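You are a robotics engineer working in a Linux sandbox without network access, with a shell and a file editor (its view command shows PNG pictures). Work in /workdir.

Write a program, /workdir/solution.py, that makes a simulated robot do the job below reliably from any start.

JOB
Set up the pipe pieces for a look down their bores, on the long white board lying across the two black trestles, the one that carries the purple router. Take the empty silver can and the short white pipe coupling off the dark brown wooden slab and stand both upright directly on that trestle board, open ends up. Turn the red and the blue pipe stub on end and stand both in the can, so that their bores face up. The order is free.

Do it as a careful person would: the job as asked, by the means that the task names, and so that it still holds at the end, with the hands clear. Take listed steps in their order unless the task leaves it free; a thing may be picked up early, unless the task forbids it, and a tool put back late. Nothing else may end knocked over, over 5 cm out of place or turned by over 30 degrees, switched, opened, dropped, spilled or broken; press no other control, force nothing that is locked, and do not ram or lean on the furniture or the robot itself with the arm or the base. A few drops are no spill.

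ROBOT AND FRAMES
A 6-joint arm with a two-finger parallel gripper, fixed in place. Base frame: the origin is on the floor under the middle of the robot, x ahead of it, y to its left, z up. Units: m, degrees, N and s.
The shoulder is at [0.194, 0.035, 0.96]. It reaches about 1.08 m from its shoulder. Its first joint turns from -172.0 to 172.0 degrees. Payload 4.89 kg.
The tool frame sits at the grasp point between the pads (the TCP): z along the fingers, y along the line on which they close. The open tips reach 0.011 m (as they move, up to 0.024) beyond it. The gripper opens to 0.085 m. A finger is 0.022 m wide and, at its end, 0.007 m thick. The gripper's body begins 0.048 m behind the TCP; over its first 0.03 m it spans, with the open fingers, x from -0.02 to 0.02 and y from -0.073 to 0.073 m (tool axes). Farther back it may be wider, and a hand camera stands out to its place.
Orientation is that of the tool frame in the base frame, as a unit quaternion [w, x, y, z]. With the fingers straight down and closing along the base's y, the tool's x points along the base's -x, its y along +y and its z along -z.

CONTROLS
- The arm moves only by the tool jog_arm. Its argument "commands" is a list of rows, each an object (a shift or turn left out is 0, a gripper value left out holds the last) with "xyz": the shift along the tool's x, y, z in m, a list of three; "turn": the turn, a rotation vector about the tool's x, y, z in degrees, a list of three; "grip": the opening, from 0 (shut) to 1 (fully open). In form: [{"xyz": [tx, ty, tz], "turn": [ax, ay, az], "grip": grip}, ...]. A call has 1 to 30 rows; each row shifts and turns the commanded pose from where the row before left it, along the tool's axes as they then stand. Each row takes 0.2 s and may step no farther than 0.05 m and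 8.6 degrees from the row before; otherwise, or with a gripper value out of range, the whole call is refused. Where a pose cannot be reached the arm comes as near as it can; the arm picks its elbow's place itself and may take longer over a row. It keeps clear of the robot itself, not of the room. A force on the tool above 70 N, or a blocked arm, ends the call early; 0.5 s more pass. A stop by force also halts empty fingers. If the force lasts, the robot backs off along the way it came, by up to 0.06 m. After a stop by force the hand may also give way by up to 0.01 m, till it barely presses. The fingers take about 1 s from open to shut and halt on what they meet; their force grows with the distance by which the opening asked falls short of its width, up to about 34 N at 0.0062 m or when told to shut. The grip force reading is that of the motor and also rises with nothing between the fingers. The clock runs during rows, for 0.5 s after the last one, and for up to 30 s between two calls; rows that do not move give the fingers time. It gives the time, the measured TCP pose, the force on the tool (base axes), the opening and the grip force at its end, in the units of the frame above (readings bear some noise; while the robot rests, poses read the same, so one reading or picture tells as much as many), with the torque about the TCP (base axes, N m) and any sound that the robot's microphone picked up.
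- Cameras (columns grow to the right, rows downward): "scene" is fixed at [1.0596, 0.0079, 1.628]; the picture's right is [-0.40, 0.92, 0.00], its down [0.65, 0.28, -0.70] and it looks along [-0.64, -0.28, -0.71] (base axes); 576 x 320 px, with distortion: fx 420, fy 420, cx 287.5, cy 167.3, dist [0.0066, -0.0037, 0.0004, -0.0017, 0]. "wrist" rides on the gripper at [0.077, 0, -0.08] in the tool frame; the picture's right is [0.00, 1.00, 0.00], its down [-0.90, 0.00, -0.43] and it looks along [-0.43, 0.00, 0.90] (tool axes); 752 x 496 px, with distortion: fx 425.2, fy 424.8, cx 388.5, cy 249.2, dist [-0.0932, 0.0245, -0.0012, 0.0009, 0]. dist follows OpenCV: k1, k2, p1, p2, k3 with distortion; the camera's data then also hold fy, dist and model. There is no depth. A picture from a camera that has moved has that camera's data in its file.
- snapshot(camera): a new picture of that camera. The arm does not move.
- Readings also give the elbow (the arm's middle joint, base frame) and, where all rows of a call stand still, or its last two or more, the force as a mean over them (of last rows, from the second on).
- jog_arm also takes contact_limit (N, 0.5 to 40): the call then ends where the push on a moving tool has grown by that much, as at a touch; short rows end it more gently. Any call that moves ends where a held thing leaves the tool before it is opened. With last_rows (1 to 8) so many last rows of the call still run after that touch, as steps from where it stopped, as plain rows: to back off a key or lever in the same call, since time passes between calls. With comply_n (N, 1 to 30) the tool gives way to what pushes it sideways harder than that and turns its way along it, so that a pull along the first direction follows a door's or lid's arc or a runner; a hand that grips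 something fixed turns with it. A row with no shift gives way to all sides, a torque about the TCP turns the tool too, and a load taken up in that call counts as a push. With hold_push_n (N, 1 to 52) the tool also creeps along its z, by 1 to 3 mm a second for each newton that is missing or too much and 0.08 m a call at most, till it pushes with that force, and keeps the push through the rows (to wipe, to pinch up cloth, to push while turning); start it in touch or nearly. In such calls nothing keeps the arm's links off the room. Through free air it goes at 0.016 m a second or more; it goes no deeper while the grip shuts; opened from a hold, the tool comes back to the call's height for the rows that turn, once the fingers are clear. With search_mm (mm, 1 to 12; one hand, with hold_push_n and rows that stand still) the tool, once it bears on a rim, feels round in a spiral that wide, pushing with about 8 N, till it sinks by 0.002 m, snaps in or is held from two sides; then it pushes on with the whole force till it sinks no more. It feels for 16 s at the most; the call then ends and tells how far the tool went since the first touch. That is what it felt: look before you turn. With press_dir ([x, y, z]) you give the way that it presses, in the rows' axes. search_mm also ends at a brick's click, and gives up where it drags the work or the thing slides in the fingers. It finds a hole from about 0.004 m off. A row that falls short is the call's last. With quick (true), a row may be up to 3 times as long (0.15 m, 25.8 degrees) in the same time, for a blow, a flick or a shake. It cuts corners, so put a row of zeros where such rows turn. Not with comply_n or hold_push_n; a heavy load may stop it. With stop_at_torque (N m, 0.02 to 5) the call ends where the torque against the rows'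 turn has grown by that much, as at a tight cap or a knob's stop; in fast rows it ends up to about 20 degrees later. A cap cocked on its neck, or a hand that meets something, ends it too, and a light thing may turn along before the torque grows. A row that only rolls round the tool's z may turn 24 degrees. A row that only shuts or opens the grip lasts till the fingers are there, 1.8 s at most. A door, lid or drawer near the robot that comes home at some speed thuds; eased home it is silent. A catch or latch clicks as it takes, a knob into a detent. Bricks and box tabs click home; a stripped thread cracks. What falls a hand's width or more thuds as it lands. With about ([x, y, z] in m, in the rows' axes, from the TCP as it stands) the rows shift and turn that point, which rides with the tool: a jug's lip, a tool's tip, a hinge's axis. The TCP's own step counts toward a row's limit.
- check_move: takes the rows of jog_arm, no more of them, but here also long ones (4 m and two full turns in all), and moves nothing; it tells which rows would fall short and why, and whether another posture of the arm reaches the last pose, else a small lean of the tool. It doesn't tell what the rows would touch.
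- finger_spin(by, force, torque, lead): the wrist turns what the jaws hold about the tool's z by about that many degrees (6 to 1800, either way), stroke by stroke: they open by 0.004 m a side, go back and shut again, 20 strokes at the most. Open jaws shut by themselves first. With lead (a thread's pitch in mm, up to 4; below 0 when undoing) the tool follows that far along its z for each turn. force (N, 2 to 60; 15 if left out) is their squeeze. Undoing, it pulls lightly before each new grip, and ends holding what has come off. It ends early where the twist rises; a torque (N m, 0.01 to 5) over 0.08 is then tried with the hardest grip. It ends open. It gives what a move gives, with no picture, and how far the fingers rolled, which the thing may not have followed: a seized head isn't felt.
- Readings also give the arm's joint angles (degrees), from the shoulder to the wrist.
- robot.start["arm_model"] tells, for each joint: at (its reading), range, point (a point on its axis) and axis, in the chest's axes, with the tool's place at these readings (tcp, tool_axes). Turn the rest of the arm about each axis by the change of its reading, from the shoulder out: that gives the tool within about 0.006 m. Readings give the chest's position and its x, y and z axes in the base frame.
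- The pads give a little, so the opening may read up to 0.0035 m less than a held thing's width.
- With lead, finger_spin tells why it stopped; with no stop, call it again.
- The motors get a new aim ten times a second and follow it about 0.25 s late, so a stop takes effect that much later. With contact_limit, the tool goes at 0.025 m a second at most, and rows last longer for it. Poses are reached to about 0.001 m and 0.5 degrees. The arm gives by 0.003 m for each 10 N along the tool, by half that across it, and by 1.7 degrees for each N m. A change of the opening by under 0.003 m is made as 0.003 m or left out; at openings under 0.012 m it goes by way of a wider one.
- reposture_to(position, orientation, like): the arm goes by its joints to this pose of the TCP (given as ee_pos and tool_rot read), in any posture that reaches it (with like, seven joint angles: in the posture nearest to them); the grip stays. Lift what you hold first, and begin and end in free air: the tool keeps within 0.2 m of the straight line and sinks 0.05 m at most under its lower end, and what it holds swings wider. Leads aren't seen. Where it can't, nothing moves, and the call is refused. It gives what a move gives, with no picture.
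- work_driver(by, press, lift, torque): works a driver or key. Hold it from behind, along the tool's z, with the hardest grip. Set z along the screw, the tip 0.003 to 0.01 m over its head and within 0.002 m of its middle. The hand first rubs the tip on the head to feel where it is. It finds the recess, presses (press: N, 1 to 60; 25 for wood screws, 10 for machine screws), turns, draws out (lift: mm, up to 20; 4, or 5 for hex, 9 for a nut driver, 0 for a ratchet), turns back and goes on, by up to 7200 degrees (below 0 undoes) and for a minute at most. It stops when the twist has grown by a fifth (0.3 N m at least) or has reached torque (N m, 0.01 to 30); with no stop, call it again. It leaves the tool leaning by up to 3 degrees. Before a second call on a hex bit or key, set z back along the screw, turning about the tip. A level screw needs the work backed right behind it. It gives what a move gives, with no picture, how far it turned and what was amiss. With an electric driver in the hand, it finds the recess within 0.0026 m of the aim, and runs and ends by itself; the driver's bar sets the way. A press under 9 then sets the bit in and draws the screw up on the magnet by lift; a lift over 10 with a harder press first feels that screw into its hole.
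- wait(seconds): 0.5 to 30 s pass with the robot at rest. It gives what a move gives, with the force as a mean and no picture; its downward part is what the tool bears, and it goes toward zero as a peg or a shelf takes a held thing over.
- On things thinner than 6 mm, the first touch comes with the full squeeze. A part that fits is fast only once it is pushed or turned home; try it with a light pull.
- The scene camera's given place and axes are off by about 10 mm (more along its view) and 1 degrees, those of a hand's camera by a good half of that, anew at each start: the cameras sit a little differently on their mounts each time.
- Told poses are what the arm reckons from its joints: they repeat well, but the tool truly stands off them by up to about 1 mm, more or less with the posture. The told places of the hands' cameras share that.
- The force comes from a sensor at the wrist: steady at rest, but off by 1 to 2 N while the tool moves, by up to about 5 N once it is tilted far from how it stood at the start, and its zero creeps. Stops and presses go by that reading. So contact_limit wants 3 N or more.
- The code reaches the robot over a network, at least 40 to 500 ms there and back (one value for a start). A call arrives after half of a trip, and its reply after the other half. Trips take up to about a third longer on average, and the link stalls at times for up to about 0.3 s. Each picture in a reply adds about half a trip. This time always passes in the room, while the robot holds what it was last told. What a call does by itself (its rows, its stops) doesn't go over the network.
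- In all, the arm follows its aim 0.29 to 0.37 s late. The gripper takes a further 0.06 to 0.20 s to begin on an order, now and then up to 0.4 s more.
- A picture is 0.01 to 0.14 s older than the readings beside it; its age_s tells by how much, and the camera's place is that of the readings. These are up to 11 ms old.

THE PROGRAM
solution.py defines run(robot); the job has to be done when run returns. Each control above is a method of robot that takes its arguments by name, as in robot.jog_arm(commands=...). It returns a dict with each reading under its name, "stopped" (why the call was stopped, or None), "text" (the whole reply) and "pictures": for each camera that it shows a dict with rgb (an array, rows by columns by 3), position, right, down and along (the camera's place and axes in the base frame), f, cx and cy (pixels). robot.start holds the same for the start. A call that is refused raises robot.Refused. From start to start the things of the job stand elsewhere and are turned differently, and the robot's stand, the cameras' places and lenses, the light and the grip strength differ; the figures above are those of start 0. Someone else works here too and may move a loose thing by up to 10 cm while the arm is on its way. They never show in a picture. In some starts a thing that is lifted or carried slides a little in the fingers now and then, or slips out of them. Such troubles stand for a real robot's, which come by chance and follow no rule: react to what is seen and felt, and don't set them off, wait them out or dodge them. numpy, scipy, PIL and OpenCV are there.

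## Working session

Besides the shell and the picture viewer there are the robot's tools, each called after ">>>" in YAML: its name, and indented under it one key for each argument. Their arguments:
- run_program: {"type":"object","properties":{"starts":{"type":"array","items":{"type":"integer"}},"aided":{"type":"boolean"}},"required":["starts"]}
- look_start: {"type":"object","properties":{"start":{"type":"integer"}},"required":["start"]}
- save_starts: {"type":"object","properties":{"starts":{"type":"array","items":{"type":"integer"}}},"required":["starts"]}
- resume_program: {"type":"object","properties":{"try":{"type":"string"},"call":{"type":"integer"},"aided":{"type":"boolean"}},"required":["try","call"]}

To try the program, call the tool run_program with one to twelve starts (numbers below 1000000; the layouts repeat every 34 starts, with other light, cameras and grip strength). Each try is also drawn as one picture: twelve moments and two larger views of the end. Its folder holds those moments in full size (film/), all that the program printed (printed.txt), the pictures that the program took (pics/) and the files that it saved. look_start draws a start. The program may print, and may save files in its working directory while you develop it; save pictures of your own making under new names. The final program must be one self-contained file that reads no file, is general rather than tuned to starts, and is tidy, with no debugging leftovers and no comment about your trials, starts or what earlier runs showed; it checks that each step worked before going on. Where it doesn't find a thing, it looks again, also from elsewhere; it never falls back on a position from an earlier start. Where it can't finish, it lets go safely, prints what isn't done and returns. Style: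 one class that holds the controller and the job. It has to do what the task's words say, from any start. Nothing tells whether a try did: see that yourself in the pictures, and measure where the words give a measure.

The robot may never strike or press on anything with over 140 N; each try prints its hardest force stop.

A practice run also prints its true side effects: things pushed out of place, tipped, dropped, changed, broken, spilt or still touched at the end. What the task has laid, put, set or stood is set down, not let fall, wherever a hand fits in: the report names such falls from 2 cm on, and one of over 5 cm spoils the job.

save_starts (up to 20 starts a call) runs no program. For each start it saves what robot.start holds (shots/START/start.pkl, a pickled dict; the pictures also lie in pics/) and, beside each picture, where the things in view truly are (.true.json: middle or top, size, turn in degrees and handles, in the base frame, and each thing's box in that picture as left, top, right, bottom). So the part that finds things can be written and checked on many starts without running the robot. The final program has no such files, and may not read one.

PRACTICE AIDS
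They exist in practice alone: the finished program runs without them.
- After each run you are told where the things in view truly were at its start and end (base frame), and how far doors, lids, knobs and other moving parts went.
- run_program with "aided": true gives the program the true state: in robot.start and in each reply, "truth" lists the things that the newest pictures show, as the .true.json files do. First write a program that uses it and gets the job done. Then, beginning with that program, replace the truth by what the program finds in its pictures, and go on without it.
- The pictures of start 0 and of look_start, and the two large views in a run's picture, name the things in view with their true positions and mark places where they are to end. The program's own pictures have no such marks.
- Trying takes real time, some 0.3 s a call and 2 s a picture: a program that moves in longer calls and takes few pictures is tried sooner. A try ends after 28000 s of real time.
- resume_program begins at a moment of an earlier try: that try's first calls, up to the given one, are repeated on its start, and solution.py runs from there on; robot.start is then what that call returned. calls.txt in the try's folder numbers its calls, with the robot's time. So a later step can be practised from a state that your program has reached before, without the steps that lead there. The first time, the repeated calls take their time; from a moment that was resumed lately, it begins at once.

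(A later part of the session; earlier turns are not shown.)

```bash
            score = score + np.clip(outside - inside, -0.3, 0.3).mean(axis=0)
        guess = np.r_[shifts[::2][score.argmax()], 0, 0, 0]
        error, hits = self.fit_edges([view.grey for view in views],
                                     np.repeat(np.arange(len(views)), len(points)), outline, guess,
                                     (7, 4, 2, 2), np.array([0, 0, 0, 40, 40, 40]), weakest=0.03)
        if np.nan_to_num(hits).reshape(len(views), -1).max(axis=0).mean() < 0.7:
            return False
        self.mount_error = self.transform(error[:3], error[3:])
        return True

    # ---------------------------------------------------------------- finding the board

    def guess_board(self, views):
        """Searches the arm's surroundings for a smooth bright strip of the board's size."""
        pitch, half = 0.01, 140
        length, width = round(BOARD_LENGTH / 2 / pitch), round(BOARD_WIDTH / 2 / pitch)
        ticks = np.arange(-half, half + 1) * pitch
        plane = np.stack(np.meshgrid(ticks, ticks) + (np.zeros((len(ticks),) * 2),), -1)
        shades = [np.log(cv2.GaussianBlur(view.rgb[..., 2], (0, 0), 1.5) + 0.07) for view in views]

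        def best_at(height, angle):
            pose = self.transform(height * UP, angle * UP)
            points, score = self.placed(pose, plane), 0
            for view, shade in zip(views, shades):
                top = self.sample(view, shade, points)
                across, along = (np.roll(top, -2, axis) - np.roll(top, 2, axis) for axis in (0, 1))
                rough = np.nan_to_num(np.minimum(np.hypot(across, along), 0.15) - 0.05)
                score = score - 1.5 / width * cv2.boxFilter(
                    rough, -1, (2 * length - 5, 2 * width - 5), normalize=False)
                for rise, axis, offset, size in ((across, 0, width, (2 * length + 1, 1)),
                                                 (along, 1, length, (1, 2 * width + 1))):
                    rise = np.nan_to_num(rise)
                    for side in (1, -1):
                        edge = cv2.boxFilter(np.clip(side * rise, -0.1, 0.3) - 0.08 * (rise != 0),
                                             -1, size, normalize=False)
                        score = score + np.roll(edge, side * offset, axis)
            best = np.unravel_index(score.argmax(), score.shape)
            return score[best], height, angle, points[best]

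        shoulder = self.joint_points[1, 2]
        tries = [best_at(height, angle) for height, angle in
                 product(shoulder - np.arange(0.05, 0.31, 0.05), np.radians(np.arange(0, 180, 3)))]
        _, height, angle, _ = max(tries, key=lambda t: t[0])
        tries = [best_at(height + rise, angle + turn) for rise, turn in
                 product(np.arange(-0.06, 0.061, 0.015), np.radians(np.arange(-3, 3.1, 1)))]
        _, _, angle, centre = max(tries, key=lambda t: t[0])
        self.board = self.transform(centre, angle * UP)

    def fit_board(self, views):
        """Fits the board's outline in hand pictures. Tells whether enough of it was seen."""
        corners = np.array([[1, 1, 0], [1, -1, 0], [-1, -1, 0], [-1, 1, 0], [1, 1, 0]])
        corners = corners * [BOARD_LENGTH / 2, BOARD_WIDTH / 2, 0]
        sides = [np.linspace(a, b, round(np.linalg.norm(b - a) / 0.015))[1:-1]
                 for a, b in zip(corners, corners[1:])]
        points = np.vstack(sides)
        ahead = np.vstack([side + 0.01 * (side[1] - side[0]) for side in sides])

        def outline(place):
            board = self.transform(place[:3], place[3] * UP)
            return [np.vstack([self.project(v.lens, v.pose, self.placed(board, p)) for v in views])
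                    for p in (points, ahead)]

        images = [np.where(self.past_hand(view), view.rgb[..., 2], np.nan) for view in views]
        place, hits = self.fit_edges(images, np.repeat(np.arange(len(views)), len(points)), outline,
                                     np.r_[self.board[:3, 3], self.bearing(self.board[:3, 0])],
                                     (30, 15, 6, 3), np.full(4, 20))
        self.board = self.transform(place[:3], place[3] * UP)
        return np.nansum(hits) > max(60, 0.35 * np.isfinite(hits).sum())

    def past_hand(self, view):
        """Mask of the picture's rows that the fingers never reach."""
        tip = np.array([0.011, 0, self.tip_reach(0) + 0.002])
        row = self.project(view.lens, self.told_mount @ self.mount_error, tip)[1]
        return np.broadcast_to(np.arange(len(view.grey))[:, None] < row, view.grey.shape)

    def board_grid(self, pitch, height, border=0.0):
        along = np.arange(-BOARD_LENGTH / 2 - border, BOARD_LENGTH / 2 + border + 1e-6, pitch)
        across = np.arange(-BOARD_WIDTH / 2 - border, BOARD_WIDTH / 2 + border + 1e-6, pitch)
        along, across = np.meshgrid(along, across)
        return self.placed(self.board, np.stack([along, across, np.full_like(along, height)], -1))

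    def balance_white(self, views):
        points = self.board_grid(0.01, 0, border=-0.02)
        colours = np.vstack([self.sample(view, view.rgb, points).reshape(-1, 3) for view in views])
        self.white = self.white * np.nanmedian(colours, axis=0)

    def clear_map(self):
        self.cells = self.board_grid(CELL, 0.012)
        self.bare = np.zeros(self.cells.shape[:2], bool)
        self.gap = np.zeros(self.bare.shape, np.float32)
        self.slope = np.full(self.bare.shape, np.inf)

    def hidden_by(self, view, centre, radius, top):
        """Mask of the pixels that an upright cylinder covers."""
        ring = centre * [1, 1, 0] + radius * self.heading(np.linspace(0, 2 * np.pi, 24))
        hull = self.project(view.lens, view.pose, np.vstack([ring + self.level * UP, ring + top * UP]))
        mask = np.zeros(view.grey.shape, np.uint8)
        if np.abs(hull).max() < 1e4:
            cv2.fillConvexPoly(mask, cv2.convexHull(hull.astype(np.int32)), 1)
        return mask > 0

    def update_map(self, view):
        """Notes which cells show bare board; the slab and other low things do not."""
        usable = self.past_hand(view).copy()
        for centre, radius, top in self.tall_things().values():
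            usable &= ~self.hidden_by(view, centre, radius + 0.004, top + 0.004)
        rgb = self.sample(view, np.where(usable[..., None], view.rgb, np.nan), self.cells)
        sight = self.cells - view.pose[:3, 3]
        slope = np.linalg.norm(sight[..., :2], axis=-1) / np.maximum(-sight[..., 2], 1e-3)
        seen = np.isfinite(rgb[..., 0]) & (slope < np.clip(self.slope, 0.7, 1.5))
        if seen.sum() < 100:
            return
        rgb = np.nan_to_num(rgb, nan=1.0)
        value = rgb.max(axis=2) + 1e-3
        saturation = 1 - rgb.min(axis=2) / value
        value /= max(np.percentile(value[seen], 80), 0.7)
        other = (saturation > 0.3) | ((saturation > 0.15) & (value < 0.62)) | (value < 0.3)
        other &= self.edge_distance(self.cells) > 0.006 + 0.012 * slope
        for stub in self.lying.values():
            ends = self.along_stub(stub, np.array([0, STUB_LENGTH]))
            other &= self.segment_distance(self.cells, *ends) > 0.018
        self.bare[seen], self.slope[seen] = ~other[seen], slope[seen]
        blocked = cv2.morphologyEx(np.uint8(~self.bare), cv2.MORPH_OPEN, np.ones((3, 3), np.uint8))
        self.gap = CELL * cv2.distanceTransform(1 - blocked, cv2.DIST_L2, cv2.DIST_MASK_PRECISE)

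    # ---------------------------------------------------------------- finding the things

    def find_router(self, view):
        count, _, stats, centres = cv2.connectedComponentsWithStats(np.uint8(self.coloured(view, "purple")))
        for blob in sorted(range(1, count), key=lambda i: -stats[i, cv2.CC_STAT_AREA])[:2]:
            point = self.cast(view, centres[blob], self.level + ROUTER_WAIST)
            scale = np.linalg.norm(point - view.pose[:3, 3]) / view.lens[0, 0]
            if stats[blob, cv2.CC_STAT_AREA] * scale ** 2 > 0.001 and self.edge_distance(point) > 0:
                return point
        return None

    def fit_rim(self, view, name, guess, reaches=(6, 3, 2)):
        """Fits a tube's upper rim; gives its middle and the share of it that was seen."""
        tube = TUBES[name]
        angles = np.linspace(0, 2 * np.pi, 60, endpoint=False)
        circles = [(tube.bore, 0.01)] + [(tube.radius - 0.0004, -0.01)] * (name == "coupling")
        points = np.vstack([radius * self.heading(angles) for radius, _ in circles])
        ahead = np.vstack([radius * self.heading(angles + turn) for radius, turn in circles])

        def outline(centre):
            return [self.project(view.lens, view.pose, centre + p) for p in (points, ahead)]

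        centre, hits = self.fit_edges([view.grey], 0, outline, guess, reaches, np.zeros(3), weakest=0.008)
        return centre, np.nan_to_num(hits).mean()

    def find_rim(self, view, name):
        """Middle of the upper rim of a tube that stands on the board or the slab, or None."""
        tube, pitch = TUBES[name], 0.00125
        ticks = np.arange(-36, 37) * pitch
        x, y = np.meshgrid(ticks, ticks)
        radius = np.hypot(x, y) + 1e-9
        ring = np.exp(-0.5 * ((radius - tube.bore) / pitch) ** 2)
        if name == "coupling":
            ring -= 0.6 * np.exp(-0.5 * ((radius - tube.radius) / pitch) ** 2)
        ring /= np.abs(ring).sum()
        best, best_share = None, 0.6
        for foot in (0, SLAB_HEIGHT / 2, SLAB_HEIGHT):
            points = self.board_grid(pitch, foot + tube.height, border=0.04)
            top = cv2.GaussianBlur(self.sample(view, np.log(view.grey + 0.1), points), (0, 0), 0.6)
            down, right = np.nan_to_num(np.gradient(top))
            size = np.hypot(right, down) + 0.02
            score = sum(cv2.filter2D(slope / size, -1, np.float32(ring * way / radius))
                        for slope, way in ((right, x), (down, y)))
            if score.max() < 0.2:
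                continue
            rim, share = self.fit_rim(view, name, points[np.unravel_index(score.argmax(), score.shape)])
            if share > best_share and -0.012 < rim[2] - tube.height - self.level < SLAB_HEIGHT + 0.012:
                best, best_share = rim, share
        return best

    def stub_axes(self, view, ends, axes, distances):
        """Points along stubs, with the directions across them and toward the camera there."""
        spine = ends[..., None, :] + distances[:, None] * axes[..., None, :]
        across = self.unit(np.cross(view.pose[:3, 3] - spine, axes[..., None, :]))
        return spine, across, np.cross(axes[..., None, :], across)

    def match_stub(self, view, colour, ends, axes):
        """For each place of a stub, how well the colours on and beside it agree with a stub's."""
        distance, side = (a.ravel() for a in np.meshgrid(np.arange(-0.0095, 0.15, 0.004),
                                                         (-1.35, -0.6, 0, 0.6, 1.35)))
        radius = np.where(distance < PIPE_END, PIPE_RADIUS, BRASS_RADIUS)
        radius[(distance > NUT_START) & (distance < NUT_END)] = STUB_RADIUS
        on = (np.abs(side) < 1) & (distance > 0) & (distance < STUB_LENGTH)
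        pipe = on & (distance < PIPE_END) & ((distance < RING_START) | (distance > RING_END))
        brass = on & (distance > PIPE_END)
        spine, across, facing = self.stub_axes(view, ends, axes, distance)
        points = spine + radius[:, None] * (side[:, None] * across + facing * np.sqrt(
            np.maximum(1 - side[:, None] ** 2, 0)))
        score = 0
        for name, part in ((colour, pipe), ("brass", brass)):
            seen = np.nan_to_num(self.sample(view, self.coloured(view, name), points))
            score = score + (seen[:, part].sum(axis=1) - seen[:, ~part].sum(axis=1)) / part.sum() / 2
        return score

    def fit_stub(self, view, colour, guess, stiffness):
        """Fits a stub's outline; gives its frame and the share of the outline that was seen."""
        red, green, blue = cv2.split(view.rgb)
        pipe = red - green if colour == "red" else blue - red
        images = [np.maximum(tint, 0) / (view.value + 0.5) for tint in (pipe, green - blue)]
        sides = [(s, PIPE_RADIUS, 0) for s in np.linspace(0.005, RING_START - 0.005, 12)]
        sides += [(s, BRASS_RADIUS, 1) for s in (0.09, 0.094, 0.098, 0.102, 0.134)]
        sides += [(s, STUB_RADIUS, 1) for s in (0.117, 0.121)]
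        steps = [(0, PIPE_RADIUS, 0, -1), (RING_START, STUB_RADIUS, 0, 1),
                 (RING_END, STUB_RADIUS, 0, -1), (STUB_LENGTH, BRASS_RADIUS, 1, 1)]
        side_at, side_radius, side_layer, side_way = np.array(
            [row + (way,) for row in sides for way in (1, -1)]).T
        step_at, step_radius, step_layer, step_way, step_off = np.array(
            [row + (off,) for row in steps for off in (-0.3, -0.1, 0.1, 0.3)]).T
        is_end = (step_at == 0) | (step_at == STUB_LENGTH)

        def frame_at(change):
            middle = self.transform([0, 0, STUB_LENGTH / 2])
            return guess @ middle @ self.transform(change[:3], np.r_[change[3:], 0]) @ np.linalg.inv(middle)

        def outline(change):
            stub = frame_at(change)
            end, axis = stub[:3, 3], stub[:3, 2]
            spine, across, _ = self.stub_axes(view, end, axis, side_at)
            flank = spine + (side_way * side_radius)[:, None] * across
            flank_ahead = flank - 1e-4 * side_way[:, None] * axis
            spine, across, facing = self.stub_axes(view, end, axis, step_at)
            shows_face = step_way * ((view.pose[:3, 3] - spine) @ axis) > 0
            height = np.where(is_end, np.where(shows_face, -1, 1) * (step_radius - 0.0008),
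                              step_radius - 0.0008 * shows_face)
            step = spine + (step_off * step_radius)[:, None] * across + height[:, None] * facing
            step_ahead = step + 1e-4 * step_way[:, None] * across
            return [self.project(view.lens, view.pose, np.vstack(p))
                    for p in ((flank, step), (flank_ahead, step_ahead))]

        change, hits = self.fit_edges(images, np.r_[side_layer, step_layer], outline, np.zeros(5),
                                      (7, 4, 3), np.array(stiffness), weakest=0.008)
        return frame_at(change), np.nan_to_num(hits).mean()

    def find_lying_stub(self, view, colour):
        """Frame of a stub that lies on the board or on something low, or None."""
        mask = self.coloured(view, colour)
        if colour in self.standing and "can" in self.rims:
            mask[self.hidden_by(view, *self.tall_things()["can"])] = 0
        points = self.board_grid(CELL, STUB_RADIUS, border=0.07)
        top = np.uint8(np.nan_to_num(self.sample(view, mask, points)) > 0.5)
        top = cv2.morphologyEx(top, cv2.MORPH_CLOSE, np.ones((7, 7), np.uint8))
        count, labels, stats, _ = cv2.connectedComponentsWithStats(top)
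        for blob in sorted(range(1, count), key=lambda i: -stats[i, cv2.CC_STAT_AREA])[:3]:
            if not 0.0005 < stats[blob, cv2.CC_STAT_AREA] * CELL ** 2 < 0.004:
                continue
            patch = points[labels == blob]
            centre = patch.mean(axis=0)
            angle = self.bearing(np.linalg.svd(patch - centre, full_matrices=False)[2][0])
            sight = (view.pose[:3, 3] - centre) / (view.pose[2, 3] - centre[2])
            back, turn, flip, rise = np.array(list(product(
                np.arange(0.025, 0.057, 0.002), np.radians(np.arange(-4, 4.1, 2)), (0, np.pi),
                (0, SLAB_HEIGHT / 2, SLAB_HEIGHT)))).T
            axes = self.heading(angle + turn + flip)
            ends = centre + rise[:, None] * sight - back[:, None] * axes
            score = self.match_stub(view, colour, ends, axes) - 0.5 * rise
            best = score.argmax()
            if score[best] < 0.55:
                continue
            stub, share = self.fit_stub(view, colour, self.frame(ends[best], -UP, axes[best]),
                                        (20, 0, 0, 0, 2))
            heights = self.along_stub(stub, np.array([0, STUB_LENGTH]))[:, 2] - self.level - STUB_RADIUS
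            if heights.max() < 0.006 + 0.03 * (view.pose[2, 3] - self.level):
                flat = self.frame(centre - back[best] * axes[best], -UP, axes[best])
                stub, share = self.fit_stub(view, colour, flat, (1e4, 0, 0, 0, 1e3))
            if share > 0.5:
                return stub
        return None

    def measure_held(self, view, colour):
        """Finds how the stub sits in the fingers now."""
        stub = self.pose @ self.held
        slide, sink, turn = np.array(list(product(
            np.arange(-0.012, 0.025, 0.002), np.arange(-0.009, 0.0091, 0.003),
            np.radians(np.arange(-45, 46, 3))))).T
        axes = np.cos(turn)[:, None] * stub[:3, 2] + np.sin(turn)[:, None] * stub[:3, 0]
        grip = (np.array([0, 0, self.tip_reach(0.016)]) - self.held[:3, 3]) @ self.held[:3, 2]
        ends = (self.along_stub(stub, grip) + sink[:, None] * stub[:3, 0]
                + (slide - grip)[:, None] * axes)
        score = self.match_stub(view, colour, ends, axes) - 0.1 * np.abs(turn) - 2 * np.abs(sink)
        best = score.argmax()
        stub, share = self.fit_stub(view, colour, self.frame(ends[best], stub[:3, 0], axes[best]),
                                    (100, 100, 0, 10, 3))
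        if score[best] < 0.35 or share < 0.35:
            raise RuntimeError(f"the {colour} stub is not seen in the hand")
        self.held = np.linalg.inv(self.pose) @ stub

    def find_standing_stub(self, view, colour):
        """Where the top of a stub stands in the can, from the can's axis, or None."""
        pitch = 0.0005
        ticks = np.arange(-100, 101) * pitch
        offsets = np.stack(np.meshgrid(ticks, ticks) + (np.zeros((len(ticks),) * 2),), -1)
        height = CAN_FLOOR + STUB_LENGTH - TUBES["can"].height
        points = self.rims["can"] + height * UP + offsets
        mask = self.coloured(view, colour)
        radius = np.linalg.norm(offsets, axis=-1)
        near = radius[76:125, 76:125]
        disc, halo = np.float32(near < 0.0065), np.float32((near > 0.0085) & (near < 0.012))
        bright = np.nan_to_num(self.sample(view, mask * view.value, points))
        filled = cv2.filter2D(np.nan_to_num(self.sample(view, mask, points)), -1, disc / disc.sum())
        score = cv2.filter2D(bright, -1, disc / disc.sum() - 0.7 * halo / halo.sum())
        score[(filled < 0.75) | (radius > TUBES["can"].radius)] = 0
        return offsets[np.unravel_index(score.argmax(), score.shape)] if score.max() > 0.08 else None

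    def observe(self, view):
        """Notes the things that a picture shows, and gives their names."""
        seen = set()
        router = self.find_router(view)
        if router is not None:
            self.router = router
        for name in TUBES:
            rim = self.find_rim(view, name)
            if rim is not None:
                self.rims[name] = rim
                seen.add(name)
        for colour in STUBS:
            stub = self.find_lying_stub(view, colour)
            if stub is not None:
                self.lying[colour] = stub
                self.standing.pop(colour, None)
                seen.add(colour)
        self.update_map(view)
        return seen
E
cat > dev/fake.py <<'E'
import sys,json,pickle,time,numpy as np,cv2
sys.path.insert(0,'/workdir/dev')
import main as M
from main import PipeJob,UP
from types import SimpleNamespace as NS
def start(s): return pickle.load(open(f'/workdir/shots/{s}/start.pkl','rb'))
def truth(s):
    T={}
    for c in('scene','wrist'):
        for t in json.load(open(f'/workdir/shots/{s}/pics/000_{c}.true.json'))['things']: T[t['name']]=t
    return T
def job(s): return PipeJob(NS(start=start(s),Refused=ValueError,check_move=lambda commands:{}))
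def board_err(j,b):
    y=np.radians(b['yaw']); d=j.board[:3,3]-b['centre']-UP*0.01; u=np.array([np.cos(y),np.sin(y),0])
    return np.round([1000*d@u,1000*d@np.cross(UP,u),1000*d[2],(np.degrees(j.bearing(j.board[:3,0])-y)+90)%180-90],1)
E
cat > dev/t_board.py <<'E'
from fake import *
import os
for s in sorted(int(x) for x in os.listdir('/workdir/shots'))[int(sys.argv[1])::2]:
    j=job(s); t=time.time(); j.guess_board([j.view_of(p) for p in j.robot.start['pictures'].values()])
    print(s,board_err(j,truth(s)['primed board']),round(time.time()-t,1),flush=True)
E
cd dev; export OMP_NUM_THREADS=1 OPENBLAS_NUM_THREADS=1; (timeout 550 python3 t_board.py 0 > b0.txt 2>&1 & timeout 550 python3 t_board.py 1 > b1.txt 2>&1; wait); paste b0.txt b1.txt
```

```text
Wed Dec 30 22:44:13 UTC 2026
0 [-11.    2.7 -19.    1. ] 4.5	1 [28.7 -8.9  1.1 -1. ] 4.4
2 [-16.6   8.4   0.9   0. ] 4.2	3 [ -5.4  16.7 -14.1  -1. ] 4.2
4 [-26.6 -11.6  16.    0. ] 4.3	5 [  9.2   1.9 -14.    0. ] 4.2
6 [-100.4   13.8  -14.1   -1. ] 4.3	7 [-11.   -2.9   1.3  -1. ] 4.2
8 [-46.9  22.3 -29.1   0. ] 4.4	9 [-50.7   2.   16.   -1. ] 4.4
10 [-37.4  -0.3   5.9   1. ] 4.4	11 [-27.8  -7.1   1.    1. ] 4.5
12 [-10.2  12.4   0.9   0. ] 4.3	13 [ 19.7 -12.6 -14.2   0. ] 4.3
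14 [-6.2  4.4  1.   0. ] 4.2	15 [-70.8  -8.1 -14.    0. ] 4.3
16 [43.1 -2.   1.   1. ] 4.2	17 [ 17.    2.6 -14.1   0. ] 4.2
18 [-21.   12.  -14.1  -1. ] 4.2	19 [-7.2 -9.8  1.   1. ] 4.2
20 [ 43.1 -17.7  15.9   0. ] 4.1	21 [33.1  2.3  0.9  0. ] 4.0
22 [  7.    2.6 -14.    0. ] 4.1	23 [ 19.2   1.9 -34.1   0. ] 4.1
24 [29.2 -6.6 16.1  1. ] 3.9	25 [5.6 0.9 0.9 1. ] 3.9
26 [ 4.3 -3.5  1.  -1. ] 3.9	27 [  3.1  -7.7 -13.9   0. ] 4.0
28 [-162.6   18.7  -44.     0. ] 3.9	29 [-15.6  -7.9   1.   -1. ] 3.9
30 [ 13.8   4.4 -14.1   0. ] 4.0	31 [-150.9    0.2  -29.1    1. ] 3.9
32 [13.1 -7.7 16.   0. ] 4.0	33 [ 27.4 -11.3   1.    0. ] 4.0
34 [ -0.6 -17.2   1.    1. ] 4.1	35 [ -0.8  21.7 -13.9  -1. ] 4.4
36 [-66.6  18.4 -43.9   0. ] 4.1	37 [ 64.2  -4.5 -14.   -1. ] 4.2
38 [-26.6  -1.6  16.    0. ] 4.1	39 [ 19.5  10.7 -14.   -1. ] 4.3
40 [ 47.7  -5.2 -14.1   0. ] 4.1	41 [ 7.4 -1.3  1.   0. ] 4.0
42 [62.2 -5.6 16.   1. ] 4.0	43 [-1322.8 -1387.   -128.9    58. ] 4.0
44 [  2.6   0.4 -13.8   1. ] 3.9	45 [-6.1 -8.5  0.9 -1. ] 3.9
46 [-21.   18.8  16.   -1. ] 3.8	47 [119.7 -32.6  21.1   0. ] 4.0
48 [ -471.8 -1908.2  -113.9    78. ] 3.9	49 [ 19.2  -8.1 -14.1   0. ] 3.9
50 [63.8 -5.6 20.9  0. ] 4.0	51 [-11.3  -8.2 -13.9  -1. ] 3.9
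52 [-41.3  -7.6  15.9  -1. ] 4.2	53 [-67.7  19.1 -28.8   1. ] 4.3
54 [-27.8  -7.1 -13.8   1. ] 4.1	55 [-5.   0.8  1.1 -2. ] 4.2
56 [-63.   -7.4   1.    0. ] 4.2	57 [-40.8  21.9 -18.9   0. ] 4.3
58 [-50.8  -8.1  16.1   0. ] 4.0	59 [7.4 8.7 1.1 0. ] 4.1
60 [-6.6 -1.6  1.1  0. ] 3.9	61 [ -7.8  -6.8 -14.    1. ] 4.3
62 [  342.  -2031.2   130.8   -84. ] 3.8	63 [  969.5 -1613.3    86.    -63. ] 4.0
64 [-35.6  -7.6  15.9  -1. ] 3.8	65 [ 29.2  11.9 -28.8   0. ] 4.1
66 [ 2.2 -6.6  0.8  1. ] 3.7	67 [-82.6  18.7 -29.1   0. ] 3.9
80 [ 28.7  -2.1 -14.   -1. ] 3.8	81 [9.7 7.4 1.2 0. ] 4.1
82 [24.4 -8.6  1.1 -1. ] 4.0	114 [-0.2 12.4 15.9  0. ] 3.9
115 [-22.3   0.3   1.    1. ] 3.9	116 [-16.2   4.4   1.    0. ] 3.8
```

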